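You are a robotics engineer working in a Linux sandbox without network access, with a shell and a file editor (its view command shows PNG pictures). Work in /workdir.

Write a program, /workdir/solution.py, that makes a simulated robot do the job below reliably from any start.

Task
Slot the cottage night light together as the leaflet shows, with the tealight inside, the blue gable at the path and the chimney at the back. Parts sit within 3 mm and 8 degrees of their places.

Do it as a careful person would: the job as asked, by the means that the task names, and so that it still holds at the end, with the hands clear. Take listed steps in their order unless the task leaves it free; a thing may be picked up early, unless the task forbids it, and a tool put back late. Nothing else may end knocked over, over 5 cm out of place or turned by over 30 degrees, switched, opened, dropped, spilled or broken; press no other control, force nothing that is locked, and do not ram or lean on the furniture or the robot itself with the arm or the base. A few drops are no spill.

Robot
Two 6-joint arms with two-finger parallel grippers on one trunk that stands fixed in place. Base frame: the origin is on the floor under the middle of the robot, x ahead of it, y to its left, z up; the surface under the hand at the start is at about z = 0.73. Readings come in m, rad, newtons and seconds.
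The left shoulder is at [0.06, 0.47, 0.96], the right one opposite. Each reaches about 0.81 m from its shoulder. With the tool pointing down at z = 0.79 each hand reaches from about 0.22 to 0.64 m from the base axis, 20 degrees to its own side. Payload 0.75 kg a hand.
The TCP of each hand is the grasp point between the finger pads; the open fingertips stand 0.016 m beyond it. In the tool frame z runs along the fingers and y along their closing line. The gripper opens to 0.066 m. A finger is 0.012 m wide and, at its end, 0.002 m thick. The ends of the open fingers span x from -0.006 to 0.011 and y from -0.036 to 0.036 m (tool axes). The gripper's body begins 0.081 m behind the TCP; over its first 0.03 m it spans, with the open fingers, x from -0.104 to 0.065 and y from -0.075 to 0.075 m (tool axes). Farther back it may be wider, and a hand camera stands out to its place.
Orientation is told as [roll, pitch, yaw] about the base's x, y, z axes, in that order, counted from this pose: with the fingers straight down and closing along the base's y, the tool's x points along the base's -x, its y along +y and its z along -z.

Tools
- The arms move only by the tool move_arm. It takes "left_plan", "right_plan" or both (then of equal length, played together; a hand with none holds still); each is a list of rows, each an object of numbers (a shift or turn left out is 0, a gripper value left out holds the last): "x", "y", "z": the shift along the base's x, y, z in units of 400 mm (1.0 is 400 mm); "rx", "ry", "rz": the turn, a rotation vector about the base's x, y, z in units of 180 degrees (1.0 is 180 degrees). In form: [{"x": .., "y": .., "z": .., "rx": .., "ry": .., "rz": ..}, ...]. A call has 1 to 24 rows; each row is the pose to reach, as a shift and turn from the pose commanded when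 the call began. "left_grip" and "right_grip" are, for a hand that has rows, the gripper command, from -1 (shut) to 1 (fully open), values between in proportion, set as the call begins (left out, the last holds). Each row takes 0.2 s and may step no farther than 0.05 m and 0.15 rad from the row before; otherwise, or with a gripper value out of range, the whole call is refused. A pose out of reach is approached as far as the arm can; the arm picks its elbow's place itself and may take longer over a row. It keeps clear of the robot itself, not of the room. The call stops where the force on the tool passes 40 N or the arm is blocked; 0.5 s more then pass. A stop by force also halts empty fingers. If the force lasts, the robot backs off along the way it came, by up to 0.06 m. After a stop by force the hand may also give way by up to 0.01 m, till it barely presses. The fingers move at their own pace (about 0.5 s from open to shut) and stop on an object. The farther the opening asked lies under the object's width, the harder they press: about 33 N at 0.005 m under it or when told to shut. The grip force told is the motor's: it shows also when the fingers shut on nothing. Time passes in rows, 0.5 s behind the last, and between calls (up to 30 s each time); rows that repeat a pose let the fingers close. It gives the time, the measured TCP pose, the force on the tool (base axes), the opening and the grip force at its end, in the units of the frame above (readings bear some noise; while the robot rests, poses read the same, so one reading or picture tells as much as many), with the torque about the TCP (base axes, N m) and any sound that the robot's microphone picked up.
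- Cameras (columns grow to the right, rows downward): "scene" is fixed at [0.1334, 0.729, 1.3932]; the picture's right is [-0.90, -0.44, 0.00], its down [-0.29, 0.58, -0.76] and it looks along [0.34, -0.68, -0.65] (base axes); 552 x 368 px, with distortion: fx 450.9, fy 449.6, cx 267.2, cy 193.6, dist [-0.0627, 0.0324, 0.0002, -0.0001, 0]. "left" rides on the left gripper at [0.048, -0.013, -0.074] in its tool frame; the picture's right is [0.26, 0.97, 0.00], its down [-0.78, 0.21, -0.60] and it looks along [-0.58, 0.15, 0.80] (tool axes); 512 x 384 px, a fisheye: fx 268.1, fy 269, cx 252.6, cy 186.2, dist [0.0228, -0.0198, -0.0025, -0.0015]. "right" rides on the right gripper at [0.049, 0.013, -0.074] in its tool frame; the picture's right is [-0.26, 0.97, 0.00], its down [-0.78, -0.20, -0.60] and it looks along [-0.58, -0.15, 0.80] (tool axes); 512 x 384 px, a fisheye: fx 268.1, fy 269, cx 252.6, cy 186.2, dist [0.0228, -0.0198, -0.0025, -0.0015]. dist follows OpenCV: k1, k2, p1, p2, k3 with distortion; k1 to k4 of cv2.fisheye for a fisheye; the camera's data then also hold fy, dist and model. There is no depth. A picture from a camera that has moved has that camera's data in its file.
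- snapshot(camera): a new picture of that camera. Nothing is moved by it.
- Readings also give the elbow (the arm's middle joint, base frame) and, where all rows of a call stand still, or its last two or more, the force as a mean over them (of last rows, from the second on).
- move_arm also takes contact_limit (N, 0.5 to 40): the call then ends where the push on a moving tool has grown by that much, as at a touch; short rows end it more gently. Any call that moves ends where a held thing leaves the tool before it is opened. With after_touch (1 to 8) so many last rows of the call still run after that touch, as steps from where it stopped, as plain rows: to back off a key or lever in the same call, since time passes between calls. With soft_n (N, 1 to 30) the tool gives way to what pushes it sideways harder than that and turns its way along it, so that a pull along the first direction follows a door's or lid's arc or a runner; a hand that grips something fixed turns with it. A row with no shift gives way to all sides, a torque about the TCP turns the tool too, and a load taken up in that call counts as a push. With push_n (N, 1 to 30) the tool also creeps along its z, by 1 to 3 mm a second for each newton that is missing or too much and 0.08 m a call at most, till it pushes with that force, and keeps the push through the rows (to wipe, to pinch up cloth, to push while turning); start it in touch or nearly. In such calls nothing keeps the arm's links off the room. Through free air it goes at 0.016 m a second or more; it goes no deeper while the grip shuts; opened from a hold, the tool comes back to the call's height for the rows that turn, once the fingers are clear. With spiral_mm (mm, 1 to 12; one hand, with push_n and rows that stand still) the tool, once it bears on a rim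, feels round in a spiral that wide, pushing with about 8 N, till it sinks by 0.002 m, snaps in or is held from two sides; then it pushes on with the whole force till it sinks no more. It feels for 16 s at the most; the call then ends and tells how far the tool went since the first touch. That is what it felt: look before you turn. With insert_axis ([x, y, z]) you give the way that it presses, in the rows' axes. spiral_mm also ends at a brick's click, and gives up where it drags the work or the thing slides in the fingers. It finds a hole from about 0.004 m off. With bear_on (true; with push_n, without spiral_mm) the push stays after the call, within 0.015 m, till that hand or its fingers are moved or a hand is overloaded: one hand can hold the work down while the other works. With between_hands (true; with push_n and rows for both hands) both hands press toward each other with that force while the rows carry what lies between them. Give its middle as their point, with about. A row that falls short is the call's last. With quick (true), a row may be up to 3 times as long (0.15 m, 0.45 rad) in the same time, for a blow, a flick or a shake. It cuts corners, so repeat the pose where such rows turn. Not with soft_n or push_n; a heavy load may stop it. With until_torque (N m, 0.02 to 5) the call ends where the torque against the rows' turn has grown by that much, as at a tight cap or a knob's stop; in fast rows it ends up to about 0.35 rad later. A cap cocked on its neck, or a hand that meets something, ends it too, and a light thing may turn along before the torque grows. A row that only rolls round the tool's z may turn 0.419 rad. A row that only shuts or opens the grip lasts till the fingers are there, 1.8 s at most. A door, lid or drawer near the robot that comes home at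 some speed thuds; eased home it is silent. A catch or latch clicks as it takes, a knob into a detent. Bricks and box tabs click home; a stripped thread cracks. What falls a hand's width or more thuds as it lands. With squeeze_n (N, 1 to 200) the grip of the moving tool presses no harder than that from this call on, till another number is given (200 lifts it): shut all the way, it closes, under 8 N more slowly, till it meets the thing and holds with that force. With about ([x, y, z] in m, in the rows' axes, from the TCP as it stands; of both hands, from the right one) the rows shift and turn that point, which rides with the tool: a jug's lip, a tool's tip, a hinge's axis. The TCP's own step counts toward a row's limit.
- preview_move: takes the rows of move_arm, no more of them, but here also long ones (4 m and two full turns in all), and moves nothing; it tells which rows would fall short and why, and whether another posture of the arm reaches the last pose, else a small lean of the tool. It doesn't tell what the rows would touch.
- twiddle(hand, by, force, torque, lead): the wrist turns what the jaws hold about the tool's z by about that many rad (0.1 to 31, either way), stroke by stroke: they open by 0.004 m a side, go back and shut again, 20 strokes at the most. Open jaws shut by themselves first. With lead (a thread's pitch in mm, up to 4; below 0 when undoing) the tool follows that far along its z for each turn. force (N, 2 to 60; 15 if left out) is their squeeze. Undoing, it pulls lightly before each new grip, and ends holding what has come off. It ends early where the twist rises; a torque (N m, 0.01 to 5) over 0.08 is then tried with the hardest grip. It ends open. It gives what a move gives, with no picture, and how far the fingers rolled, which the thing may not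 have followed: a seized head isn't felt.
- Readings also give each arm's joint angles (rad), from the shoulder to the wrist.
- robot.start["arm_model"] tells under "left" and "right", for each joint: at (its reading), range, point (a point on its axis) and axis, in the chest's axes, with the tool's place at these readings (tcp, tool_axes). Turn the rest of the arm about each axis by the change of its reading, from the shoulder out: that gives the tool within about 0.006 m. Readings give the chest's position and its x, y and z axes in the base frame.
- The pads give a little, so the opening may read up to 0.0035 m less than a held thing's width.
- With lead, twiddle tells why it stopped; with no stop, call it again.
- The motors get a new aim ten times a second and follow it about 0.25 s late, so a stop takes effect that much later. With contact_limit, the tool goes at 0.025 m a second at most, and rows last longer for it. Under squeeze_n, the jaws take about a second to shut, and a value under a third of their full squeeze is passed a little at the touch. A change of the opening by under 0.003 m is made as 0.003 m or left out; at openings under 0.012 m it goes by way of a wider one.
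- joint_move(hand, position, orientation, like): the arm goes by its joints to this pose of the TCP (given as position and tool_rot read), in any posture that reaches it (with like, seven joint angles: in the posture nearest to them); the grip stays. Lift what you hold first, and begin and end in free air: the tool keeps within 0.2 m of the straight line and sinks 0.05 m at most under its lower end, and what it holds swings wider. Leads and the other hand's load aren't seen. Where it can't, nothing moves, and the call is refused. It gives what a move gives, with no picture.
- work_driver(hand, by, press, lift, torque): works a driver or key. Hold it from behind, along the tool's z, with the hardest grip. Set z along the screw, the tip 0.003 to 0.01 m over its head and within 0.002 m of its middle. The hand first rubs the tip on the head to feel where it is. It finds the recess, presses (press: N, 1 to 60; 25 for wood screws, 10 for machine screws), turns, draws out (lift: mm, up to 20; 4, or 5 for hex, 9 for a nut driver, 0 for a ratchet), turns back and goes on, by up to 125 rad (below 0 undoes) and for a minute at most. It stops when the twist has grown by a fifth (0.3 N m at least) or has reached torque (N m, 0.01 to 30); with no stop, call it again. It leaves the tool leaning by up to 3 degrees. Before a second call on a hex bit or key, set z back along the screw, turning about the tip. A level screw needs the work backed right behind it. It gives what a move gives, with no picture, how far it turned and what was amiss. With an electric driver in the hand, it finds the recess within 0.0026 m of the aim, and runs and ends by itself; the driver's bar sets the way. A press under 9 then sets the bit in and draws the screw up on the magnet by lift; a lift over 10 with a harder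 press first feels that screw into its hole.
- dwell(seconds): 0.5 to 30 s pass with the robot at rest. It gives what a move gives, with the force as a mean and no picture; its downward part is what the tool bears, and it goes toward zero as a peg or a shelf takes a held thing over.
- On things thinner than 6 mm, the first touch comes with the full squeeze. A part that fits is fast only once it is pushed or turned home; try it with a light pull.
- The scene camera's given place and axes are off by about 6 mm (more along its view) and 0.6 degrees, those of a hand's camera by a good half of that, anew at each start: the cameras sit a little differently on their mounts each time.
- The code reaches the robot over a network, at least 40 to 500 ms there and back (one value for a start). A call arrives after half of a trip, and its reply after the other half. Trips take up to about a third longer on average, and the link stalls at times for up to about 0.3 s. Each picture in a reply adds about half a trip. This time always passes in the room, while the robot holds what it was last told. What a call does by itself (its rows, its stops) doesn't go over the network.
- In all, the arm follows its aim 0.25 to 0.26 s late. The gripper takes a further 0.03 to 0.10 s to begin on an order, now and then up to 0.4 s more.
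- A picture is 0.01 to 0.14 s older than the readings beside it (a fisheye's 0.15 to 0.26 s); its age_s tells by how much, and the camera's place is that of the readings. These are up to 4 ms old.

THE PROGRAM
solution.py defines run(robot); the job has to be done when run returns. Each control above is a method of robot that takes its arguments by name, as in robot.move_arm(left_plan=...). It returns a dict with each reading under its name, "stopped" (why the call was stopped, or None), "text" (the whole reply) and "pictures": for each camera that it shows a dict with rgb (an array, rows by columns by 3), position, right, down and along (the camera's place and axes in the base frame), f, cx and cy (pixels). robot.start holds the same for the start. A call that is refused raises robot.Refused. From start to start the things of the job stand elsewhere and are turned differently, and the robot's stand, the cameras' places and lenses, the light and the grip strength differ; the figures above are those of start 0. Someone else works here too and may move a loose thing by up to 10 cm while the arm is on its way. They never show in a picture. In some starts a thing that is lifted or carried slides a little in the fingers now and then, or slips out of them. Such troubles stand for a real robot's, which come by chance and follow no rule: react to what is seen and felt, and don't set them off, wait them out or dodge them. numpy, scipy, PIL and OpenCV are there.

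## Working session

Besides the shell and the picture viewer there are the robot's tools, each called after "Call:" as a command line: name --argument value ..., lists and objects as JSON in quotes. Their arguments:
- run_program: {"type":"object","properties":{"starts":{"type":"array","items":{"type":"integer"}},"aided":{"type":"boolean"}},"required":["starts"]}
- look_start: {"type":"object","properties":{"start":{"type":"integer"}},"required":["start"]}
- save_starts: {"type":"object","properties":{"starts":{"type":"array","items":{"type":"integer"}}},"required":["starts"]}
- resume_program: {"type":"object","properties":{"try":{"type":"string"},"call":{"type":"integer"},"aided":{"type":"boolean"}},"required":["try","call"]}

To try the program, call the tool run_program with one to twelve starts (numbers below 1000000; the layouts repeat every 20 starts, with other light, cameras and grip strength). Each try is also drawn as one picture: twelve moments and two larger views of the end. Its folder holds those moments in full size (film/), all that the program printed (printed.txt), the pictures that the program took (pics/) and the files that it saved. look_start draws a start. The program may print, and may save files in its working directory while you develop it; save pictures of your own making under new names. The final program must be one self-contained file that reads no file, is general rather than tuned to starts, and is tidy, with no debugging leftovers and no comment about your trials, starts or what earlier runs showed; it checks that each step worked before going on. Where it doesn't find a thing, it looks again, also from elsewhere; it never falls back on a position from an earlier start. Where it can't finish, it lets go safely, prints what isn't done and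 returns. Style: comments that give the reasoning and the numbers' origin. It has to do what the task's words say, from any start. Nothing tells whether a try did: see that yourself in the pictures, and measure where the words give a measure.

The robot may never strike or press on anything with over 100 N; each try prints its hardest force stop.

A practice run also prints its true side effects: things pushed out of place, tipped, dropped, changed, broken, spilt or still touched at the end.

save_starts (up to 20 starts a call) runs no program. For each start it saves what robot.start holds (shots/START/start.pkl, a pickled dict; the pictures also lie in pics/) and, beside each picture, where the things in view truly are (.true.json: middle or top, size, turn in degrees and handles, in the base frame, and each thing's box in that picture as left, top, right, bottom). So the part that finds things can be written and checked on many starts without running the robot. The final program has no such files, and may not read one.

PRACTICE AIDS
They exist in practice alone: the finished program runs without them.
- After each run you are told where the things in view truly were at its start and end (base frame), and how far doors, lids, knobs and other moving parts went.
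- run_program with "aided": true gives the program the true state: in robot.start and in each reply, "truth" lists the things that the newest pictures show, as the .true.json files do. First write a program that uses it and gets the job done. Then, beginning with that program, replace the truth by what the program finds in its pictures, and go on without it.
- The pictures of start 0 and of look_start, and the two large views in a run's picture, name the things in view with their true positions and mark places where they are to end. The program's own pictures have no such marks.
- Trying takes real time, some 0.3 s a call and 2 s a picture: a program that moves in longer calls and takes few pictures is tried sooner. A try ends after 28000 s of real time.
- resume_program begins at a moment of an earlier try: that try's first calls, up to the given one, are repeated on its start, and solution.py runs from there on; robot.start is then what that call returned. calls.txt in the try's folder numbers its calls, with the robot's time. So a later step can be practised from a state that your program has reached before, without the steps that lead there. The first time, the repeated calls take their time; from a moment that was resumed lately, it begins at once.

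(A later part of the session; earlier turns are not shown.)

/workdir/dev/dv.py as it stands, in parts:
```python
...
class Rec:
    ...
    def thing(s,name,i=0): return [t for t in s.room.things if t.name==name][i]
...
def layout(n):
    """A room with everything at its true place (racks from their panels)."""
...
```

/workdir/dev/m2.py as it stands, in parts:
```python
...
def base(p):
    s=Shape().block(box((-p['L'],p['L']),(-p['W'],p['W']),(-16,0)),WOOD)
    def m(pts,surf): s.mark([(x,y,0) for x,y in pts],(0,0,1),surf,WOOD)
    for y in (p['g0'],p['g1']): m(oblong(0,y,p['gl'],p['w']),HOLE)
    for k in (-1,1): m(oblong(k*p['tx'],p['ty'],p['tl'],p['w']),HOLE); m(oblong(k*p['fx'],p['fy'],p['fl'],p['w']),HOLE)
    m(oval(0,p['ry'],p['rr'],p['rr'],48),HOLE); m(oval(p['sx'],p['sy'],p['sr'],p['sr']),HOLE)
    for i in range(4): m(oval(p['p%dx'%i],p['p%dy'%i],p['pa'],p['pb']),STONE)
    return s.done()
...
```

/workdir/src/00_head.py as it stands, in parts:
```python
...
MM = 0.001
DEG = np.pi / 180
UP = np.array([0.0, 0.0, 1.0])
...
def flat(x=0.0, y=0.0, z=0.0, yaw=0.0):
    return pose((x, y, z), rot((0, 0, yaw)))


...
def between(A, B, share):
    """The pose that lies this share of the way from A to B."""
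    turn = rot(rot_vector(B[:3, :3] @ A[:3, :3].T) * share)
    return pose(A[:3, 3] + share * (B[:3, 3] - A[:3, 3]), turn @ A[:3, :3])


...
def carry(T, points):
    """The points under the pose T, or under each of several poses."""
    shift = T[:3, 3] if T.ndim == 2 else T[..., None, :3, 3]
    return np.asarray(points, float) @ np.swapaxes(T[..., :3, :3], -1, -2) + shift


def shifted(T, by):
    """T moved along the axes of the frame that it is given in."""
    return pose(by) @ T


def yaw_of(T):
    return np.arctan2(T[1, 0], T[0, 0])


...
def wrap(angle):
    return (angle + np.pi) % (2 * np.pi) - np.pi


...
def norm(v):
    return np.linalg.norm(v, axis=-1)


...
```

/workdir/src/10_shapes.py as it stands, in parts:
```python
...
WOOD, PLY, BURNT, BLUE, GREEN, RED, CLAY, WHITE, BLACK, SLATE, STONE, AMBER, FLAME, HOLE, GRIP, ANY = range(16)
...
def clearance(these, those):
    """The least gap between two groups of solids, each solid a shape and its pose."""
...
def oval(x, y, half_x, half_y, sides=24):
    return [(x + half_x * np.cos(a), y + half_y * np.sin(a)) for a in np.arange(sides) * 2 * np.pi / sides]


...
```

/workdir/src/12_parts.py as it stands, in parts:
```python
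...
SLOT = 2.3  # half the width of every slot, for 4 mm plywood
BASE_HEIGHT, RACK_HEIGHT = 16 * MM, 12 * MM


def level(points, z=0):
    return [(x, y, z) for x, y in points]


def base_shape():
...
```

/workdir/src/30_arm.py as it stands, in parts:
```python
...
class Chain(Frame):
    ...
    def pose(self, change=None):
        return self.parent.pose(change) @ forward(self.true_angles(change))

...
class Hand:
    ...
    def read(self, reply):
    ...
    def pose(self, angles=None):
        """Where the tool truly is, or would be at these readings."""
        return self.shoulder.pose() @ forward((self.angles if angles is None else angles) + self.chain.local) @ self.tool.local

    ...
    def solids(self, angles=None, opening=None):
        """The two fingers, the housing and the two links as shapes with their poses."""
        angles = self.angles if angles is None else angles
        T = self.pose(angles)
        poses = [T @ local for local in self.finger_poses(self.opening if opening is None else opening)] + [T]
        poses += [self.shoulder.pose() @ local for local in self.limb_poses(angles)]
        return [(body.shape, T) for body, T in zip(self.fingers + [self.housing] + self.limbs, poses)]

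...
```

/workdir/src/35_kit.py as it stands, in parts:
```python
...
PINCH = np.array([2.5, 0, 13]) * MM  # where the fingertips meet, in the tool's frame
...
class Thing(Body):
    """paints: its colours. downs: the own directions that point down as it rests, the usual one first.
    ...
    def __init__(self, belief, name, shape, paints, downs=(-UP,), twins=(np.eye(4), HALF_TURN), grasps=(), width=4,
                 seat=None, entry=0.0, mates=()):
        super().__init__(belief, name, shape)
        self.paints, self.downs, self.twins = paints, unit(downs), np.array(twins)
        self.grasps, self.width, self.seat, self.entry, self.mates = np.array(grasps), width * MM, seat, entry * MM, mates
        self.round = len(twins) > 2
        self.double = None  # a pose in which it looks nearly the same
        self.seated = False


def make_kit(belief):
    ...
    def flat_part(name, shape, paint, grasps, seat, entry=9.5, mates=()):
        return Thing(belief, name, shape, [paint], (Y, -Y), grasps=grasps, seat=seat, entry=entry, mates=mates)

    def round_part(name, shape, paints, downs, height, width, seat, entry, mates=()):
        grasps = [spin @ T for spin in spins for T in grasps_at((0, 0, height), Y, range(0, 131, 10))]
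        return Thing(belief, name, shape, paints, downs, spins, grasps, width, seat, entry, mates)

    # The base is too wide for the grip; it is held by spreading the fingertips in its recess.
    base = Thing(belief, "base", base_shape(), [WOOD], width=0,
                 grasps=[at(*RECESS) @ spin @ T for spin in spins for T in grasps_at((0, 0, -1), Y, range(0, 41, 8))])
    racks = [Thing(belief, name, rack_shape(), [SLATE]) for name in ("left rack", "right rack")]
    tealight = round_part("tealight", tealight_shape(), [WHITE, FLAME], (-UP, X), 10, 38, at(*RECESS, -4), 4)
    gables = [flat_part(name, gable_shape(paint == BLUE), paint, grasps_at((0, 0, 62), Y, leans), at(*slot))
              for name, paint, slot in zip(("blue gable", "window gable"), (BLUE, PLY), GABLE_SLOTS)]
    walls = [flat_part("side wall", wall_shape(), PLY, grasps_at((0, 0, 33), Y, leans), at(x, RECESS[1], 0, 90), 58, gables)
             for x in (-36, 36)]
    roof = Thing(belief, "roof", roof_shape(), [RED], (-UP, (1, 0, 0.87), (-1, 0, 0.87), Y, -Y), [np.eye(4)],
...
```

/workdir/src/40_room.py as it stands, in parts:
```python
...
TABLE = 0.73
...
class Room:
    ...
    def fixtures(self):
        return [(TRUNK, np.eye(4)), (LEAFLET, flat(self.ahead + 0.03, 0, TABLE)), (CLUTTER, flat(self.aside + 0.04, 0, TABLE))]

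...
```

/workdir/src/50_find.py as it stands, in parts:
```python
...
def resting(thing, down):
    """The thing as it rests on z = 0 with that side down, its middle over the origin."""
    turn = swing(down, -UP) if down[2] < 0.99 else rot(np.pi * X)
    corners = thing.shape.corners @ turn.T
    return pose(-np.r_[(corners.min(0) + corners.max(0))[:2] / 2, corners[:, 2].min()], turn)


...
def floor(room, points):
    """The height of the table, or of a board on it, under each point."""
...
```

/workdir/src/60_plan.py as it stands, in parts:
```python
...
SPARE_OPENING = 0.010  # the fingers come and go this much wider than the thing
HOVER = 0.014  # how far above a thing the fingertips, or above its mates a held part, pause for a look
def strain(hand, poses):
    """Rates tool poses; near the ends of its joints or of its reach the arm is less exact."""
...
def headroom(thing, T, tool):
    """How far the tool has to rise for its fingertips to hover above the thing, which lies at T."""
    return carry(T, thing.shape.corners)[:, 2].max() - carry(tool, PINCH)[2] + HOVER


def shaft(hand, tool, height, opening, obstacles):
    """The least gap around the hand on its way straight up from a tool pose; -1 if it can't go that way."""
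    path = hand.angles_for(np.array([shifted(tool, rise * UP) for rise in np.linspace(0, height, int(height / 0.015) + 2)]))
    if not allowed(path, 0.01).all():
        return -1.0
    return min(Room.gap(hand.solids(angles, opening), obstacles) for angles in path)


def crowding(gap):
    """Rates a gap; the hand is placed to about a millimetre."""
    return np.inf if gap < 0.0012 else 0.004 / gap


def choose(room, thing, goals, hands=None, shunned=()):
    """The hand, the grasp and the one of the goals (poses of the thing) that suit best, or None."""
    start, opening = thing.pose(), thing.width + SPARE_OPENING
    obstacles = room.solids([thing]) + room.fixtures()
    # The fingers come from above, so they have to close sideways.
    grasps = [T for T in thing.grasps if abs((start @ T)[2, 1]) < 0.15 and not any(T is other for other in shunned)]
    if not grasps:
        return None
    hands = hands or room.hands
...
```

```bash
cd /workdir; cat src/50_find.py; cat dev/hooks.py dev/x3.py build.py
```

```text
# ---------------------------------------------------------------------------------------------
# Finding things: colours tell where to look, edges tell whether it is the thing and how it lies
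# ---------------------------------------------------------------------------------------------

LOOKOUTS = [(0.44, -0.28), (0.62, -0.3), (0.38, 0.0), (0.6, -0.05), (0.4, -0.46), (0.42, 0.3), (0.6, 0.25), (0.27, -0.15)]
IN_SLOT = spread(0.7, 0.7, 0.3, 1.5, 0.5, 0.7)  # the play of a panel in its slot
NUDGED = spread(1.5, 1.5, 0, 0, 0, 0.7)  # how far a board may slide when something on it is handled


def top_view(room, picture, area, cell, z):
    """The picture laid onto a level plane: the places of its cells, their colours, and which of them show."""
    grid = np.stack(np.meshgrid(*(np.arange(*span, cell) for span in area), [z], indexing="ij"), -1)[:, :, 0]
    view = inv(picture.camera.pose())
    points = carry(view, grid)
    screens = room.solids([room.base] + room.racks) + [solid for hand in room.hands for solid in hand.solids() + hand.load()]
    coarse = points[1::3, 1::3]
    shown = picture.lens.shows(coarse.reshape(-1, 3), [(shape, view @ T) for shape, T in screens]).reshape(coarse.shape[:2])
    shown = cv2.resize(cv2.erode(shown.astype(np.uint8), np.ones((3, 3))), grid.shape[1::-1], interpolation=cv2.INTER_NEAREST)
    return grid, sample(picture.rgb, picture.lens.pixels(points)), shown > 0


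def evidence(rgb, shown, paint, cell):
    """For each cell 0.75 where it has this paint, -0.25 where it has another, and 0 where it doesn't show."""
    like = np.minimum(2 * likeness(tint(rgb), paint), 1)
    if paint in (WHITE, BLACK):
        # They have the table's tint, and are told by being lighter or darker than most around them.
        light = rgb.mean(-1).clip(0, 255).astype(np.uint8)
        light[~shown] = np.median(light[shown])
        ratio = (light + 8.0) / (cv2.medianBlur(light, int(0.07 / cell) | 1) + 8.0)
        like *= ((ratio - 1.06) / 0.12 if paint == WHITE else (0.8 - ratio) / 0.15).clip(0, 1)
    return ((like - 0.25) * shown).astype(np.float32)


def resting(thing, down):
    """The thing as it rests on z = 0 with that side down, its middle over the origin."""
    turn = swing(down, -UP) if down[2] < 0.99 else rot(np.pi * X)
    corners = thing.shape.corners @ turn.T
    return pose(-np.r_[(corners.min(0) + corners.max(0))[:2] / 2, corners[:, 2].min()], turn)


def sightings(room, picture, thing, down, spot):
    """Poses near a spot where the picture has each of the thing's paints in its place and not around it.

    Gives (score, pose), best first. A part is taken to rest half a rack's height above the table.
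    """
    board, size, shape = thing not in room.parts, thing.shape.radius, thing.shape
    rest = shifted(resting(thing, down), (TABLE + (0 if board else RACK_HEIGHT / 2)) * UP)
    z, cell = carry(rest, np.zeros(3) if board else shape.middle)[2], max(0.0012, size / 35)
    eye = picture.camera.pose()[:3, 3] - spot * (1, 1, 0)
    grid, rgb, shown = top_view(room, picture, [(c - 1.5 * size - 0.045, c + 1.5 * size + 0.045) for c in spot[:2]], cell, z)
    if shown.mean() < 0.1:
        return []
    signs = [evidence(rgb, shown, paint, cell) for paint in thing.paints]
    patches = [carry(rest, shape.points[(shape.surfaces == paint).any(1)]) for paint in thing.paints]
    ring = max(3, int(0.2 * size / cell))
    found = []
    for yaw in [0] if thing.round and abs(down[2]) > 0.9 else np.arange(0, 180, 6) if board else np.arange(0, 360, 15):
        rays = [carry(at(0, 0, 0, yaw), patch) - eye for patch in patches]
        cells = [np.round((eye + ray * (z - eye[2]) / ray[:, 2:])[:, 1::-1] / cell).astype(np.int32) for ray in rays]
        half = np.abs(np.vstack(cells)).max() + ring + 1
        covered, scores = np.zeros((2 * half + 1,) * 2, np.uint8), 0
        for sign, corners in list(zip(signs, cells))[::-1]:  # a later paint lies on top of an earlier one
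            inside = cv2.fillConvexPoly(0 * covered, cv2.convexHull(corners + half), 1) & ~covered
            covered = covered | inside
            outside = cv2.dilate(inside, np.ones((2 * ring + 1,) * 2, np.uint8)) & ~covered
            template = inside / (inside.sum() + 1) - outside / (outside.sum() + 1)
            scores = scores + cv2.filter2D(sign, -1, template, borderType=cv2.BORDER_CONSTANT) / len(signs)
        for _ in range(2):
            i, j = np.unravel_index(np.argmax(scores), scores.shape)
            if scores[i, j] > 0.2:
                found.append((scores[i, j], flat(*grid[i, j, :2], 0, yaw * DEG) @ rest))
            cv2.circle(scores, (int(j), int(i)), int(half), 0, -1)
    return sorted(found, key=lambda sighting: -sighting[0])


def distinct(poses, count, distance, angle):
    """The first few poses that differ from each other by so much."""
    kept = []
    for T in poses:
        if len(kept) < count and all(d > distance or a > angle for d, a in (apart(T, other) for other in kept)):
            kept.append(T)
    return kept


def floor(room, points):
    """The height of the table, or of a board on it, under each point."""
    heights = np.full(len(points), TABLE)
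    for board in room.racks + [room.base]:
        if board.known:
            over = (np.abs(carry(inv(board.pose()), points)[:, :2]) < board.shape.corners.max(0)[:2]).all(1)
            heights[over] = TABLE - board.shape.corners[:, 2].min()
    return heights


def laid_down(room, thing, T):
    """The pose that the thing takes when it is let down from T; on a board's edge it leans."""
    points = carry(T, thing.shape.probes)
    heights, middle = floor(room, points), points.mean(0)
    if np.ptp(heights) > 0:
        # It rests on that face of its hull, with the floor taken off, that lies under its middle.
        planes = ConvexHull(points - middle - heights[:, None] * UP).equations
        planes = planes[planes[:, 2] < -0.5]
        T = pose(middle, swing(-planes[np.argmax(-planes[:, 3] / planes[:, 2]), :3], UP)) @ shifted(T, -middle)
    return shifted(T, (heights - carry(T, thing.shape.probes)[:, 2]).max() * UP)


def stand(room, thing, T, across=3.5, around=7):
    """Puts the thing at a pose where it rests, with so many millimetres and degrees of doubt."""
    points = carry(T, thing.shape.probes)
    parent, doubt = room.table, spread(across, across, 0.6, 1, 1, around)
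    if thing not in room.parts:
        doubt = spread(8, 8, 0.5, 0.4, 0.4, 3)
    elif np.ptp(floor(room, points)) > 0:
        doubt = spread(across, across, 2.5, 5, 5, around)
    elif points[:, 2].min() > TABLE + RACK_HEIGHT / 2:
        parent = min(room.racks + [room.base], key=lambda board: board.shape.distance(carry(inv(board.pose()), points)).min())
    thing.attach(parent, inv(parent.pose()) @ T, np.zeros(6))
    thing.loosen(doubt, pose(thing.middle()))


def guesses(room, picture, thing, spot, downs):
    """The poses in which the thing may rest near a spot."""
    sighted = [T for down in downs
               for T in distinct([T for _, T in sightings(room, picture, thing, down, spot)], 2, 0.015, 0.45)]
    if thing not in room.parts:
        return [T @ twin for T in sighted for twin in thing.twins]
    poses = []
    for T in sighted:
        # It may be just on or just off a board. Whatever height that gives, it stays on its line of sight.
        middle, ray = carry(T, thing.shape.middle), picture.camera.pose()[:3, 3] - carry(T, thing.shape.middle)
        options = [laid_down(room, thing, shifted(T, 0.008 * way)) for way in (0 * X, X, -X, Y, -Y)]
        if thing.round:  # a peg may be in a rack's hole
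            options.append(shifted(options[0], thing.shape.corners[:, 2].min() * UP))
        offsets = [middle - carry(option, thing.shape.middle) for option in options]
        poses += distinct([shifted(option, by - by[2] * ray / ray[2]) for option, by in zip(options, offsets)], 4, 0.004, 0.17)
    return [T for T in poses if carry(T, thing.shape.corners)[:, 2].min() > TABLE - 0.004]


def best_fit(room, picture, thing, spot, downs):
    """Tries the thing, a rack along with its panels, in the ways that it may lie near the spot; leaves it at the best."""
    panels = [part for part, (rack, _) in room.slots.items() if rack is thing]
    for part in panels:
        part.attach(thing, room.slots[part][1], IN_SLOT)
    best, place, most = None, None, -np.inf
    for T, seed in product(guesses(room, picture, thing, spot, downs), (0, 1)):
        stand(room, thing, T)
        fit = Fit([picture], [thing] + panels, seed)
        merit = fit.merit() + 100 * worth(fit, thing)
        if fit.count(thing)[1] > 12 and merit > most:
            best, place, most = fit, T, merit
    if best:
        stand(room, thing, place)
    return best


def worth(fit, thing):
    """From 0 to 1: how sure it is that the fit has found this thing. Each of its paints has to show."""
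    return min(fit.support(thing), *(0.4 + fit.support(thing, paint) for paint in thing.paints)) if fit else 0


def agreement(room, picture, thing, T):
    """Pieces of edge that show where the pose T puts them, less those that don't."""
    view = inv(picture.camera.pose())
    screens = room.solids([thing]) + [solid for hand in room.hands for solid in hand.solids()] + [(thing.shape, T)]
    edges = Edges(picture, thing.shape, view @ T, [(shape, view @ place) for shape, place in screens])
    if not len(edges.uv):
        return 0
    edges.search(3)
    return edges.telling @ np.where((edges.scores * (np.abs(edges.offsets) < 1.2)).max(1) > 0.15, 1, -1)


def confirm(room, hand, thing, distances, picture):
    """Looks from the side: that shows how high the thing lies and, for roof and pot, which way round."""
    lead = 0.0
    for look in range(5):
        if thing.double is not None:
            lead += agreement(room, picture, thing, thing.pose()) - agreement(room, picture, thing, thing.pose() @ thing.double)
            if lead < 0:
                thing.attach(thing.parent, thing.local @ thing.double, spread(2, 2, 2, 2, 2, 2))
                room.see([picture], [thing])
                lead = -lead
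        if look == 4 or look and (thing.double is None or lead > 15):  # the few edges that differ have all shown once
            break
        bearing = rot(room.random.uniform(0, np.pi) * UP) @ X
        picture = room.view(hand, outline([thing]), distances, from_above(35 if thing.double is not None else 45, bearing), [thing])
        if not room.see([picture], [thing]) or worth(Fit([picture], [thing]), thing) < 0.55:
            return False
    return True


def examine(room, thing, spot, downs):
    """Takes a close look at a spot; tells whether the thing is there."""
    hand = room.left if spot[1] > 0.02 else room.right
    size = thing.shape.radius
    distances = (0.13 + 0.6 * size, 0.18 + size)
    picture = room.view(hand, spot + size * BEARINGS[BEARINGS[:, 2] >= 0] * (0.8, 0.8, 0.2), distances, from_above(72))
    fit = best_fit(room, picture, thing, spot, downs)
    if worth(fit, thing) < 0.6:  # the best of many tries needs more than an expected place does
        return False
    fit.accept()
    for body in fit.wanted:
        body.known = True
    if thing in room.parts:
        sight = unit(thing.middle() - hand.camera.pose()[:3, 3])
        thing.loosen(spread(0, 0, 3, 0, 0, 0), pose(thing.middle(), axes_along(sight, X)))
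        thing.known = confirm(room, hand, thing, distances, picture)
    if thing.known:
        room.make_space(thing)
    return thing.known


def hints(room, picture, thing, downs):
    """Spots that may be the thing, each with its worth."""
    eye, step = picture.camera.pose()[:3, 3], 0.08 + thing.shape.radius
    tiles = np.array(list(product(np.arange(0.22, 0.8, step), np.arange(-0.56, 0.6, step), [TABLE])))
    tiles = tiles[picture.lens.shows(carry(inv(picture.camera.pose()), tiles), border=-60) & (norm(tiles - eye) < 0.45)]
    sighted = [one for tile in tiles for down in downs[:2] for one in sightings(room, picture, thing, down, tile)]
    spots = []
    for T in distinct([pose(carry(T, thing.shape.middle)) for _, T in sorted(sighted, key=lambda one: -one[0])], 4, step / 2, 1):
        fit = best_fit(room, picture, thing, T[:3, 3], downs)
        if fit:
            spots.append((worth(fit, thing), carry(thing.pose(fit.root @ fit.x), thing.shape.middle)))
    return spots


def search(room, things, near, fallen=False):
    """Finds things, beginning where they are expected. fallen lets them lie in any way from the first."""
    for thing in things:
        thing.known = False
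    lookouts = [near[:2]] + sorted(LOOKOUTS, key=lambda spot: norm(np.subtract(spot, near[:2])))
    for second_round in (False, True):
        tried = []
        for x, y in lookouts:
            wanted = {thing: thing.downs if fallen or second_round or thing.round else thing.downs[:1]
                      for thing in things if not thing.known}
            if not wanted:
                return
            points = np.array([(x + i, y + j, TABLE + 0.02) for i, j in product((-0.09, -0.03, 0.03, 0.09), repeat=2)])
            bearing = rot(room.random.uniform(0, np.pi) * UP) @ X
            picture = room.view(room.left if y > 0.02 else room.right, points, (0.25, 0.32), from_above(68, bearing, 0.5))
            found = [(*hint, thing) for thing, downs in wanted.items() for hint in hints(room, picture, thing, downs)]
            for sure, spot, thing in sorted(found, key=lambda hint: -hint[0]):
                new = all(other is not thing or norm((spot - place)[:2]) > 0.03 for other, place in tried)
                if new and not thing.known and sure > (0.45 if second_round else 0.62):
                    tried.append((thing, spot))
                    examine(room, thing, spot, wanted[thing])
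    missing = [thing.name for thing in things if not thing.known]
    if missing:
        raise Trouble("couldn't find the " + " and the ".join(missing))


# ===== development hooks (never part of the final file) =====
import pickle, time, traceback
np.set_printoptions(linewidth=200,suppress=True,precision=2)
LOGF=open('log.txt','w'); CALLS=[]; MOVES=[]; TRUTH={}; COUNT=[0]; DRAW=[True]
def log(*a): print('[%d]'%len(CALLS),*a,file=LOGF,flush=True)
class Recorder:
    def __init__(s,robot):
        s.r=robot; s.start=robot.start; s.Refused=robot.Refused; s.note(robot.start)
    def note(s,o):
        if o.get('truth'): tr=o['truth']; tr=tr['things'] if isinstance(tr,dict) else tr; TRUTH['now']=tr; TRUTH.setdefault('all',[]).extend(tr)
    def __getattr__(s,name):
        def call(**kw):
            try: o=getattr(s.r,name)(**kw)
            except s.Refused as e: CALLS.append((name,kw,str(e))); log('REFUSED',name,e); raise
            s.note(o); c=dict(o)
            if c.get('pictures'): c['pictures']={k:{**v,'rgb':cv2.imencode('.png',v['rgb'])[1]} for k,v in c['pictures'].items()}
            CALLS.append((name,kw,c))
            if o.get('stopped') and name!='snapshot': log('STOPPED',o['stopped'])
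            for line in o['text'].split('\n'):
                if 'sound' in line or 'heard' in line: log('SOUND',line)
            return o
        return call
def draw(fit,i=0,s=1.5):
    pc=fit.pictures[i]; im=cv2.resize(pc.rgb.clip(0,255).astype(np.uint8),None,fx=s,fy=s,interpolation=cv2.INTER_CUBIC); first=0
    for b,e in fit.found:
        if e.picture is pc:
            for uv,h in zip(e.uv,fit.hits[first:first+len(e.uv)]):
                cv2.circle(im,tuple(np.round(((uv+.5)*s-.5)*16).astype(int)),11,(0,255,255) if h else (255,0,255),-1,cv2.LINE_AA,4)
        first+=len(e.uv)
    return np.ascontiguousarray(im[::-1,::-1])
def show(fit,tag):
    COUNT[0]+=1
    log('fit%03d'%COUNT[0],tag,' '.join('%s %.2f(%d)'%(b.name,fit.support(b),fit.count(b)[1]) for b in fit.wanted),'chi %.1f'%(fit.x@fit.x))
    if DRAW[0]: cv2.imwrite('f%03d.jpg'%COUNT[0],np.hstack([draw(fit,i) for i in range(len(fit.pictures))])[...,::-1],[1,88])
_accept=Fit.accept
def accept(s): show(s,'ok'); _accept(s)
Fit.accept=accept
_send=Hand.send
def send(s,commands,**o):
    a=s.angles; c0=s.command; r=_send(s,commands,**o); MOVES.append((s.name,len(CALLS),a,c0,np.array(commands),s.angles,s.opening,o,s.bias.copy())); return r
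Hand.send=send
def mm(T): return np.r_[T[:3,3]*1e3,rot_vector(T[:3,:3])/DEG]
def traced(f,fmt=lambda *a,**k:''):
    def g(*a,**k):
        t=time.process_time(); log('>',f.__name__,fmt(*a,**k))
        try: r=f(*a,**k)
        except Trouble as e: log('<',f.__name__,'TROUBLE',e); raise
        log('<',f.__name__,r if isinstance(r,(bool,float,np.bool_)) else '','%.1fs'%(time.process_time()-t)); return r
    return g
examine=traced(examine,lambda room,th,spot,d:'%s %s'%(th.name,spot*1e3))
search=traced(search,lambda room,th,near,**k:[t.name for t in th])
_hints=hints
def hints(room,pc,th,downs):
    S=_hints(room,pc,th,downs); log('  hints',th.name,' '.join('%.2f(%d,%d)'%(w,*p[:2]*1e3) for w,p in S)); return S
NAMES={'base':'cottage base','left rack':'wall board','right rack':'roof board','tealight':'battery tealight','blue gable':'door gable','side wall':'side wall panel','roof':'cottage roof','snowman':'snowman figure','fence':'picket fence'}
def versus(th,key='now'):
    c=[t for t in TRUTH.get(key,[]) if t['name']==NAMES.get(th.name,th.name)]
    if not c or not th.known: return '%s known=%s'%(th.name,th.known)
    t=min(c,key=lambda t:norm(th.middle()-t['centre']))
    return '%s off %s yaw %.1f tilt %.1f/%s'%(th.name,((th.middle()-t['centre'])*1e3).round(1),wrap(yaw_of(th.pose())-t['yaw']*DEG)/DEG,tilt_of(th.pose())/DEG,t.get('tilt'))
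def dev_run(body,robot):
    r=Recorder(robot); t=time.time()
    try: body(r)
    except Exception: log(traceback.format_exc()); print(traceback.format_exc()[-600:])
    finally: log('cpu',time.process_time(),'wall',time.time()-t); pickle.dump(dict(start=robot.start,calls=CALLS,moves=MOVES,states=STATES),open('rec.pkl','wb'))
STATES={}; ROOM=[None]
_room_init=Room.__init__
def room_init(s,robot): _room_init(s,robot); ROOM[0]=s
Room.__init__=room_init
def dump_state():
    room=ROOM[0]; F=room.belief.frames; ix=lambda f:None if f is None else F.index(f)
    STATES[len(CALLS)]=dict(cov=room.belief.covariance.astype(np.float32),frames=[(ix(f.parent),f.local,getattr(f,'known',None),getattr(f,'seated',None)) for f in F],
        hands=[(h.angles,h.opening,list(h.casts),ix(h.held),h.command,h.bias.copy()) for h in room.hands],room=(room.ahead,room.aside,room.margin))
_snapshot=Hand.snapshot
def snapshot(s): p=_snapshot(s); dump_state(); return p
Hand.snapshot=snapshot
def run(robot):
    room=Room(robot)
    try: survey(room)
    finally:
        for th in room.things: log(versus(th,'all'))
        for h in room.hands: log(h.name,h.chain.local/DEG,np.sqrt(np.diag(room.belief.covariance)[h.chain.slot])/DEG,mm(inv(h.origin)@h.shoulder.pose()),h.bias*1e3)
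"""build.py            -> final solution.py
build.py dev [x.py]  -> with hooks (and an experiment that defines run)"""
import sys,glob
s=''.join(open(f).read() for f in sorted(glob.glob('/workdir/src/*.py')))
if len(sys.argv)>1:
    s+=open('/workdir/dev/hooks.py').read()
    for f in sys.argv[2:]: s+='\n'+open(f).read()
    s+='\n_run=run\ndef run(robot): dev_run(_run,robot)\n'
open('/workdir/solution.py','w').write(s); compile(s,'solution.py','exec')
```

```bash
cd /workdir; cat dev/dv.py dev/p1.py; ls runs; cat shots/0/pics/*scene.true.json | head -c 3500
```

```text
import sys,glob,pickle,os,json,time; sys.path.insert(0,'/workdir/dev')
exec(compile('\n'.join(open(f).read() for f in sorted(glob.glob('/workdir/src/*.py'))),'src','exec'))
from geo import sv,camT,toolT
np.set_printoptions(linewidth=200,suppress=True,precision=2)
def draw(fit,i=0,s=1.5):
    pc=fit.pictures[i]; im=cv2.resize(pc.rgb.clip(0,255).astype(np.uint8),None,fx=s,fy=s,interpolation=cv2.INTER_CUBIC); first=0
    for b,e in fit.found:
        if e.picture is pc:
            for uv,h in zip(e.uv,fit.hits[first:first+len(e.uv)]):
                cv2.circle(im,tuple(np.round(((uv+.5)*s-.5)*16).astype(int)),11,(0,255,255) if h else (255,0,255),-1,cv2.LINE_AA,4)
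        first+=len(e.uv)
    return np.ascontiguousarray(im[::-1,::-1])
def tile(ims,cols,name='/workdir/v/a.png'):
    ims=list(ims)
    while len(ims)%cols: ims.append(ims[0]*0)
    sv(name,np.vstack([np.hstack(ims[i:i+cols]) for i in range(0,len(ims),cols)]))
class Still:
    def __init__(s,n): s.start=pickle.load(open(f'/workdir/shots/{n}/start.pkl','rb')); s.truth=json.load(open(glob.glob(f'/workdir/shots/{n}/pics/*scene*.true.json')[0]))['things']
    def true(s,name): return [t for t in s.truth if t['name']==name]
def mm(T): return np.r_[T[:3,3]*1e3,rot_vector(T[:3,:3])/DEG]
class Rec:
    """A recorded run; at(k) puts the room in the state after snapshot call k and gives its picture."""
    def __init__(s,run):
        s.dir=glob.glob('/workdir/runs/%s*'%run)[0]; s.R=pickle.load(open(s.dir+'/rec.pkl','rb')); s.start=s.R['start']; s.room=Room(s); s.calls=s.R['calls']
    def thing(s,name,i=0): return [t for t in s.room.things if t.name==name][i]
    def at(s,k):
        S=s.R['states'][k]; room=s.room; F=room.belief.frames; room.belief.covariance=S['cov'].astype(float)
        for f,(p,l,kn,se) in zip(F,S['frames']):
            f.parent=None if p is None else F[p]; f.local=l
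            if kn is not None: f.known=kn
            if se is not None: f.seated=se
        for h,(a,o,c,held,cmd,b) in zip(room.hands,S['hands']): h.chain.angles=a; h.opening=o; h.casts=list(c); h.held=None if held is None else F[held]; h.command=cmd; h.bias=b.copy()
        room.ahead,room.aside,room.margin=S['room']
        return s.picture(k)
    def picture(s,k):
        n,kw,o=s.calls[k-1]; h=s.room.hands[kw['camera']=='right']; s.hand=h
        return h.develop(cv2.imdecode(o['pictures'][h.name]['rgb'],1))
    def truth(s,k,name):
        tr=s.calls[k-1][2].get('truth') or []; tr=tr['things'] if isinstance(tr,dict) else tr
        return [t for t in tr if t['name']==name]
TN={'base':'cottage base','left rack':'wall board','right rack':'roof board','tealight':'battery tealight','blue gable':'door gable','side wall':'side wall panel','roof':'cottage roof','snowman':'snowman figure','fence':'picket fence'}
def layout(n):
    """A room with everything at its true place (racks from their panels)."""
    s=Still(n); room=Room(s); tr=[t for f in glob.glob(f'/workdir/shots/{n}/pics/*.true.json') for t in json.load(open(f))['things']]
    get=lambda name:[t for t in tr if t['name']==name]
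    def put(th,T): th.attach(room.table,inv(room.table.pose())@T,np.zeros(6)); th.known=True
    t=get('cottage base')[0]; put(room.base,flat(*t['centre'][:2],.746,t['yaw']*DEG))
    t=get('door gable')[0]; put(room.racks[0],flat(*t['centre'][:2],.742,t['yaw']*DEG)@at(60,-96))
    t=min(get('pointed tree half'),key=lambda t:t['centre'][0]); put(room.racks[1],flat(*t['centre'][:2],.742,t['yaw']*DEG)@at(-75,-30))
    for p in room.parts:
        if p in room.slots: p.attach(*room.slots[p],np.zeros(6)); p.known=True
        elif get(TN.get(p.name,p.name)):
            t=get(TN.get(p.name,p.name))[0]; T=flat(0,0,0,t['yaw']*DEG)
            if t.get('tilt',0)>60: T=flat(0,0,0,(t['yaw']+{2:-94,8:0}[n%20]*0-90)*DEG)@resting(p,p.downs[1])
            T=shifted(T,np.array(t['centre'])-carry(T,p.shape.middle)); put(p,T if t.get('tilt',0)==0 else laid_down(room,p,T))
        else: print('missing',n,p.name)
    for th in room.things:
        if th.known: room.make_space(th)
    room.margin=.014
    return room
from dv import *
for n,x,y,yaw in eval(sys.argv[1]):
    room=layout(n); room.base.local=flat(x,y,.016,yaw*DEG); out='%d %.3f %.3f %d'%(n,x,y,yaw); t=time.time()
    for p in room.parts:
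        goals=[room.base.pose()@p.seat@tw for tw in p.twins]; c=choose(room,p,goals)
        if c is None: out+=' | %s NONE'%p.name[:4]; g=0
        else:
            h,G,g=c; obs=room.solids([p])+room.fixtures(); A,B=p.pose()@G,goals[g]@G; o=p.width+SPARE_OPENING
            out+=' | %s %s%.0f g%.0s%.0f w%.0f'%(p.name[:4],h.name[0],np.arccos(-B[2,2])/DEG,shaft(h,A,headroom(p,p.pose(),A),o,obs)*1e3,shaft(h,B,max(headroom(p,goals[g],B),p.entry+HOVER),o,obs)*1e3,1e3*norm(links(h.angles_for(B))[2])) if p.name not in('tealight','blue gable','side wall','window gable') else ''
        p.attach(room.base,p.seat@p.twins[g],np.zeros(6))
    print(out,'%.0fs'%(time.time()-t))
002_start1
003_start0
004_start0
005_start0
006_start0
007_start0
007_start1
007_start3
008_start0
008_start1
009_start0
010_start0
011_start2
012_start10
012_start4
012_start6
012_start8
{"time_s": 0.0, "things": [{"name": "cottage base", "centre": [0.483, -0.01, 0.738], "size": [0.24, 0.16, 0.016], "yaw": -95.0, "tilt": 0, "foot_top_z": [0.73, 0.746], "box": [211, 143, 324, 226]}, {"name": "door gable", "centre": [0.476, 0.388, 0.783], "size": [0.092, 0.004, 0.097], "yaw": -78.0, "tilt": 2, "foot_top_z": [0.734, 0.832], "box": [155, 270, 185, 332]}, {"name": "side wall panel", "centre": [0.41, 0.374, 0.76], "size": [0.088, 0.004, 0.052], "yaw": -78.0, "tilt": 0, "foot_top_z": [0.734, 0.786], "box": [196, 281, 219, 341]}, {"name": "tabbed tree half", "centre": [0.348, 0.36, 0.769], "size": [0.048, 0.004, 0.069], "yaw": -78.0, "tilt": 2, "foot_top_z": [0.734, 0.804], "box": [241, 301, 251, 338]}, {"name": "picket fence", "centre": [0.288, 0.348, 0.753], "size": [0.059, 0.004, 0.038], "yaw": -78.0, "tilt": 0, "foot_top_z": [0.734, 0.771], "box": [277, 311, 288, 350]}, {"name": "window gable", "centre": [0.501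, 0.27, 0.783], "size": [0.092, 0.004, 0.097], "yaw": -78.0, "tilt": 2, "foot_top_z": [0.734, 0.832], "box": [184, 223, 208, 277]}, {"name": "side wall panel", "centre": [0.435, 0.256, 0.76], "size": [0.088, 0.004, 0.052], "yaw": -78.0, "tilt": 0, "foot_top_z": [0.734, 0.786], "box": [221, 232, 239, 284]}, {"name": "tabbed tree half", "centre": [0.373, 0.243, 0.769], "size": [0.048, 0.004, 0.069], "yaw": -78.0, "tilt": 2, "foot_top_z": [0.734, 0.804], "box": [260, 247, 269, 282]}, {"name": "picket fence", "centre": [0.313, 0.23, 0.753], "size": [0.059, 0.004, 0.038], "yaw": -78.0, "tilt": 0, "foot_top_z": [0.734, 0.771], "box": [292, 257, 302, 290]}, {"name": "pointed tree half", "centre": [0.443, -0.36, 0.769], "size": [0.048, 0.004, 0.071], "yaw": -91.0, "tilt": 0, "foot_top_z": [0.734, 0.805], "box": [334, 94, 341, 118]}, {"name": "pointed tree half", "centre": [0.508, -0.361, 0.769], "size": [0.048, 0.004, 0.071], "yaw": -91.0, "tilt": 0, "foot_top_z": [0.734, 0.805], "box": [314, 89, 319, 105]}, {"name": "battery tealight", "centre": [0.464, -0.259, 0.762], "size": [0.038, 0.038, 0.041], "yaw": -98.0, "tilt": 0, "foot_top_z": [0.742, 0.783], "box": [310, 117, 325, 133]}, {"name": "cottage roof", "centre": [0.583, -0.396, 0.772], "size": [0.112, 0.1, 0.073], "yaw": -73.0, "tilt": 6, "foot_top_z": [0.73, 0.814], "box": [277, 76, 314, 108]}, {"name": "chimney pot", "centre": [0.596, -0.224, 0.743], "size": [0.021, 0.021, 0.027], "yaw": 88.0, "tilt": 0, "foot_top_z": [0.73, 0.757], "box": [264, 117, 272, 129]}, {"name": "snowman figure", "centre": [0.432, -0.471, 0.755], "size": [0.022, 0.022, 0.051], "yaw": -146.0, "tilt": 0, "foot_top_z": [0.73, 0.781], "box": [349, 86, 357, 103]}, {"name": "roof board", "centre": [0.415, -0.284, 0.736], "size": [0.24, 0.28, 0.012], "yaw":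 -91.0, "tilt": 0, "foot_top_z": [0.73, 0.742], "box": [271, 100, 401, 172]}]}
```

View /workdir/start0/pics/000_scene.png

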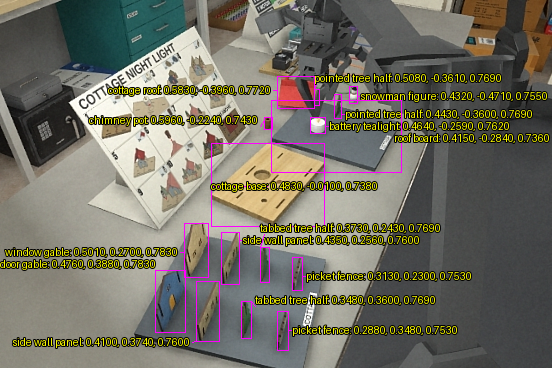

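```bash
cd /workdir; python - <<'EOF'
import re
p='src/60_plan.py'; s=open(p).read()
a=s.index('def choose(')
s=s[:a]+'''def choose(room, thing, goals, start=None):
    """The hand, the grasp and the one of the goals (poses of the thing) that suit best, or None."""
    start, opening = thing.pose() if start is None else start, thing.width + SPARE_OPENING
    obstacles = room.solids([thing]) + room.fixtures()
    # The fingers come from above, so they have to close sideways.
    grasps = thing.grasps[np.abs((start @ thing.grasps)[:, 2, 1]) < 0.15]
    if not len(grasps) or not len(goals):
        return None
    takes, puts = start @ grasps, np.array(goals)[:, None] @ grasps
    costs = np.array([strain(hand, takes) + strain(hand, puts) for hand in room.hands])
    costs += 12 * norm(carry(grasps, [PINCH])[:, 0, :2])  # held beside its middle, a part turns more easily
    costs += room.random.uniform(0, 0.3 * thing.failures, costs.shape)  # after a failure, try it another way
    costs[:, np.abs(puts[..., 2, 1]) > 0.15] = np.inf
    checked = {}

    def room_for(hand, tool, height):
        key = hand, tuple(tool.round(4).ravel())  # a round thing has the same tool poses many times over
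        if key not in checked:
            checked[key] = crowding(shaft(hand, tool, height, opening, obstacles))
        return checked[key]

    best, least = None, np.inf
    for index in np.argsort(costs, axis=None):
        h, g, k = np.unravel_index(index, costs.shape)
        if costs[h, g, k] >= least - 0.2 or len(checked) > (400 if best is None else 60):
            break
        cost = costs[h, g, k] + room_for(room.hands[h], takes[k], headroom(thing, start, takes[k]))
        if cost < least:
            cost += room_for(room.hands[h], puts[g, k], max(headroom(thing, goals[g], puts[g, k]), thing.entry + HOVER))
        if cost < least:
            best, least = (room.hands[h], grasps[k], g), cost
    return best


def base_gap(way, body):
    """How near the base comes to a body, seen from above, on a way that is given as its poses."""
    points = (carry(body.pose(), body.shape.probes) - way[:, None, :3, 3]) @ way[:, :3, :3]
    return (np.abs(points[..., :2]) - (0.12, 0.08)).max(-1).min(-1)


def building_site(room):
    """Where the base has to lie for the arms to reach all its slots from above: close to the robot,
    its path to the right, and as far to the left as the rack there allows, up to y = 0.05."""
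    sites = np.array([flat(0.345, y, TABLE + BASE_HEIGHT) for y in np.arange(0.05, -0.03, -0.002)])
    return sites[np.argmax(base_gap(sites, room.racks[0]) > 0.009)]


def base_way(room):
    """The base's poses on its way to the site. It is turned where there is most room for that."""
    start, site = room.base.pose(), building_site(room)
    loose = [part for part in room.parts if part not in room.slots]
    best, least = None, np.inf
    for x, y in [start[:2, 3], site[:2, 3], *product((0.35, 0.38, 0.41), np.arange(-0.08, 0.1, 0.01))]:
        stops = [start, shifted(start, (x - start[0, 3], y - start[1, 3], 0)), flat(x, y, site[2, 3]), site]
        lengths = [distance + 0.12 * angle for distance, angle in map(apart, stops, stops[1:])]
        way = np.array([between(a, b, share) for a, b, length in zip(stops, stops[1:], lengths)
                        for share in np.linspace(0, 1, int(length / 0.012) + 2)[1:]])
        gaps = np.min([base_gap(way, rack) for rack in room.racks], axis=0)
        ends = np.minimum(norm(way[:, :2, 3] - start[:2, 3]), norm(way[:, :2, 3] - site[:2, 3]))
        cost = (sum(lengths) + 2 * max(x - 0.41, 0) * lengths[1] / 0.05 + 30 * (np.minimum(0.02, 0.008 + 0.3 * ends) - gaps).max().clip(0)
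                + 0.15 * sum(base_gap(way, part).min() < 0.02 for part in loose))
        if cost < least:
            best, least = way, cost
    return best


def parking_spots(room, thing, way):
    """Upright poses on the right of the base's way, on level ground and well apart from all else."""
    others = room.solids([thing] + room.racks) + room.fixtures()
    reach = norm(carry(resting(thing, -UP), thing.shape.corners)[:, :2]).max()
    spots = []
    for x, y in product(np.arange(0.29 + reach, 0.6, 0.03), np.arange(-0.44, -0.05, 0.03)):
        ring = np.array(level(oval(x, y, reach + 0.008, reach + 0.008), TABLE))
        heights = floor(room, ring)
        T = flat(x, y, heights[0]) @ resting(thing, -UP)
        in_way = (np.abs(((ring - way[:, None, :3, 3]) @ way[:, :3, :3])[..., :2]) < (0.14, 0.1)).all(-1).any()
        over_hole = norm(carry(room.racks[1].pose(), RACK_HOLE)[:2] - (x, y)) < reach + 0.012
        if np.ptp(heights) == 0 and not in_way and not over_hole:
            spots.append((clearance([(thing.shape, T)], others), T))
    spots = sorted(spots, key=lambda spot: -spot[0] + 0.1 * norm(spot[1][:2, 3] - (0.36, -0.2)))
    return [T for gap, T in spots if gap > 0.02]
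'''
open(p,'w').write(s)
p='src/35_kit.py'; s=open(p).read()
s=s.replace("        self.seated = False\n","        self.seated = False\n        self.failures = 0\n")
s=s.replace('''    base = Thing(belief, "base", base_shape(), [WOOD], width=0,''','''    base = Thing(belief, "base", base_shape(), [WOOD], width=30,''')
open(p,'w').write(s)
p='src/12_parts.py'; s=open(p).read()
s=s.replace("BASE_HEIGHT, RACK_HEIGHT = 16 * MM, 12 * MM\n","BASE_HEIGHT, RACK_HEIGHT = 16 * MM, 12 * MM\nRACK_HOLE = np.array([75, -70, 0]) * MM  # for the snowman, in the right rack\n")
open(p,'w').write(s)
EOF
cat > dev/p3.py <<'EOF'
from dv import *
for n in eval(sys.argv[1]):
    room=layout(n); t=time.time(); way=base_way(room); b=room.base.pose()
    i=np.argmax(np.abs(wrap(np.array([yaw_of(T) for T in way])-yaw_of(b)))>.01)
    loose=[p for p in room.parts if p not in room.slots and p.known]
    park=[p for p in loose if base_gap(way,p).min()<.02]
    print(n,'start',(b[:2,3]*1e3).round(),round(yaw_of(b)/DEG),'pivot',(way[i][:2,3]*1e3).round(),'site',(way[-1][1,3]*1e3).round(),'n',len(way),'gaps',[int(base_gap(way[:-8],r).min()*1e3) for r in room.racks],
      'park',[(p.name[:4],int(base_gap(way,p).min()*1e3),len(parking_spots(room,p,way))) for p in park],'%.1fs'%(time.time()-t))
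EOF
export OMP_NUM_THREADS=1 OPENBLAS_NUM_THREADS=1; python dev/p3.py "range(20)"; head -5 runs/012_start4/calls.txt; wc -l runs/012_start4/calls.txt; tail -3 runs/012_start4/log.txt | cut -c1-200
```

```text
0 start [483. -10.] -95 pivot [410.  10.] site 50.0 n 31 gaps [23, 22] park [] 0.4s
1 start [491.  24.] -91 pivot [350.  30.] site 50.0 n 30 gaps [9, 31] park [] 0.4s
2 start [464. -17.] -68 pivot [410.  10.] site 50.0 n 25 gaps [26, 44] park [] 0.3s
3 start [481.  -6.] -91 pivot [380. -30.] site 46.0 n 32 gaps [18, 24] park [] 0.4s
4 start [415.  79.] -79 pivot [410.  70.] site 50.0 n 21 gaps [14, 20] park [] 0.4s
5 start [423.  29.] -90 pivot [410.  40.] site 50.0 n 24 gaps [8, 36] park [] 0.4s
6 start [474.  18.] -83 pivot [350.  40.] site 50.0 n 27 gaps [9, 47] park [] 0.4s
7 start [418. 105.] -90 pivot [410.  90.] site 50.0 n 25 gaps [36, 22] park [] 0.4s
8 start [527.  37.] -97 pivot [380.  10.] site 50.0 n 35 gaps [21, 34] park [('teal', -35, 22), ('chim', 4, 33)] 0.5s
9 start [423.  48.] -177 pivot [350.  80.] site 50.0 n 41 gaps [16, 40] park [('teal', 0, 36)] 0.6s
10 start [432. -17.] 12 pivot [410.  -0.] site 44.0 n 13 gaps [23, 77] park [] 0.2s
11 start [410. 124.] 15 pivot [410. 124.] site 50.0 n 13 gaps [62, 80] park [('teal', 5, 49)] 0.3s
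12 start [481.  78.] -93 pivot [345.  50.] site 50.0 n 30 gaps [25, 19] park [('teal', -26, 31)] 0.5s
13 start [493.  15.] 77 pivot [410.  10.] site 50.0 n 28 gaps [26, 46] park [('snow', -47, 34)] 0.4s
14 start [486.  44.] -93 pivot [410.  80.] site 50.0 n 31 gaps [16, 50] park [] 0.4s
15 start [494.  28.] -92 pivot [410.  -0.] site 50.0 n 32 gaps [24, 18] park [('teal', -20, 19), ('roof', 0, 3)] 0.5s
16 start [493.  33.] -91 pivot [410.  60.] site 50.0 n 30 gaps [20, 26] park [('teal', -18, 34)] 0.4s
17 start [406. -21.] 102 pivot [406. -21.] site 50.0 n 27 gaps [18, 56] park [] 0.3s
18 start [461.  15.] -156 pivot [410.  20.] site 50.0 n 39 gaps [20, 30] park [] 0.5s
19 start [477.  90.] -91 pivot [345.  50.] site 50.0 n 29 gaps [31, 18] park [] 0.4s
1 1.1 s joint_move
2 2.0 s joint_move
3 3.8 s move_arm
4 3.9 s snapshot
5 5.8 s move_arm
98 runs/012_start4/calls.txt
[98] left [ 0.46 -0.23  0.15 -1.39  1.62  0.84] [0.3  0.26 0.19 0.09 0.09 0.2 ] [ 0.85  1.7  -0.55 -0.04  0.06  0.02] [ 0.53 -2.34  1.88 -1.08 -0.96 -0.91]
[98] right [-0.21 -0.01  0.19  1.13  1.17  1.86] [0.29 0.27 0.21 0.09 0.11 0.19] [ 1.3  -0.57  0.07  0.1  -0.05 -0.01] [-0.48 -2.42 -1.34  1.88  0.61 -2.01]
[98] cpu 38.785885848 wall 241.6600787639618
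```

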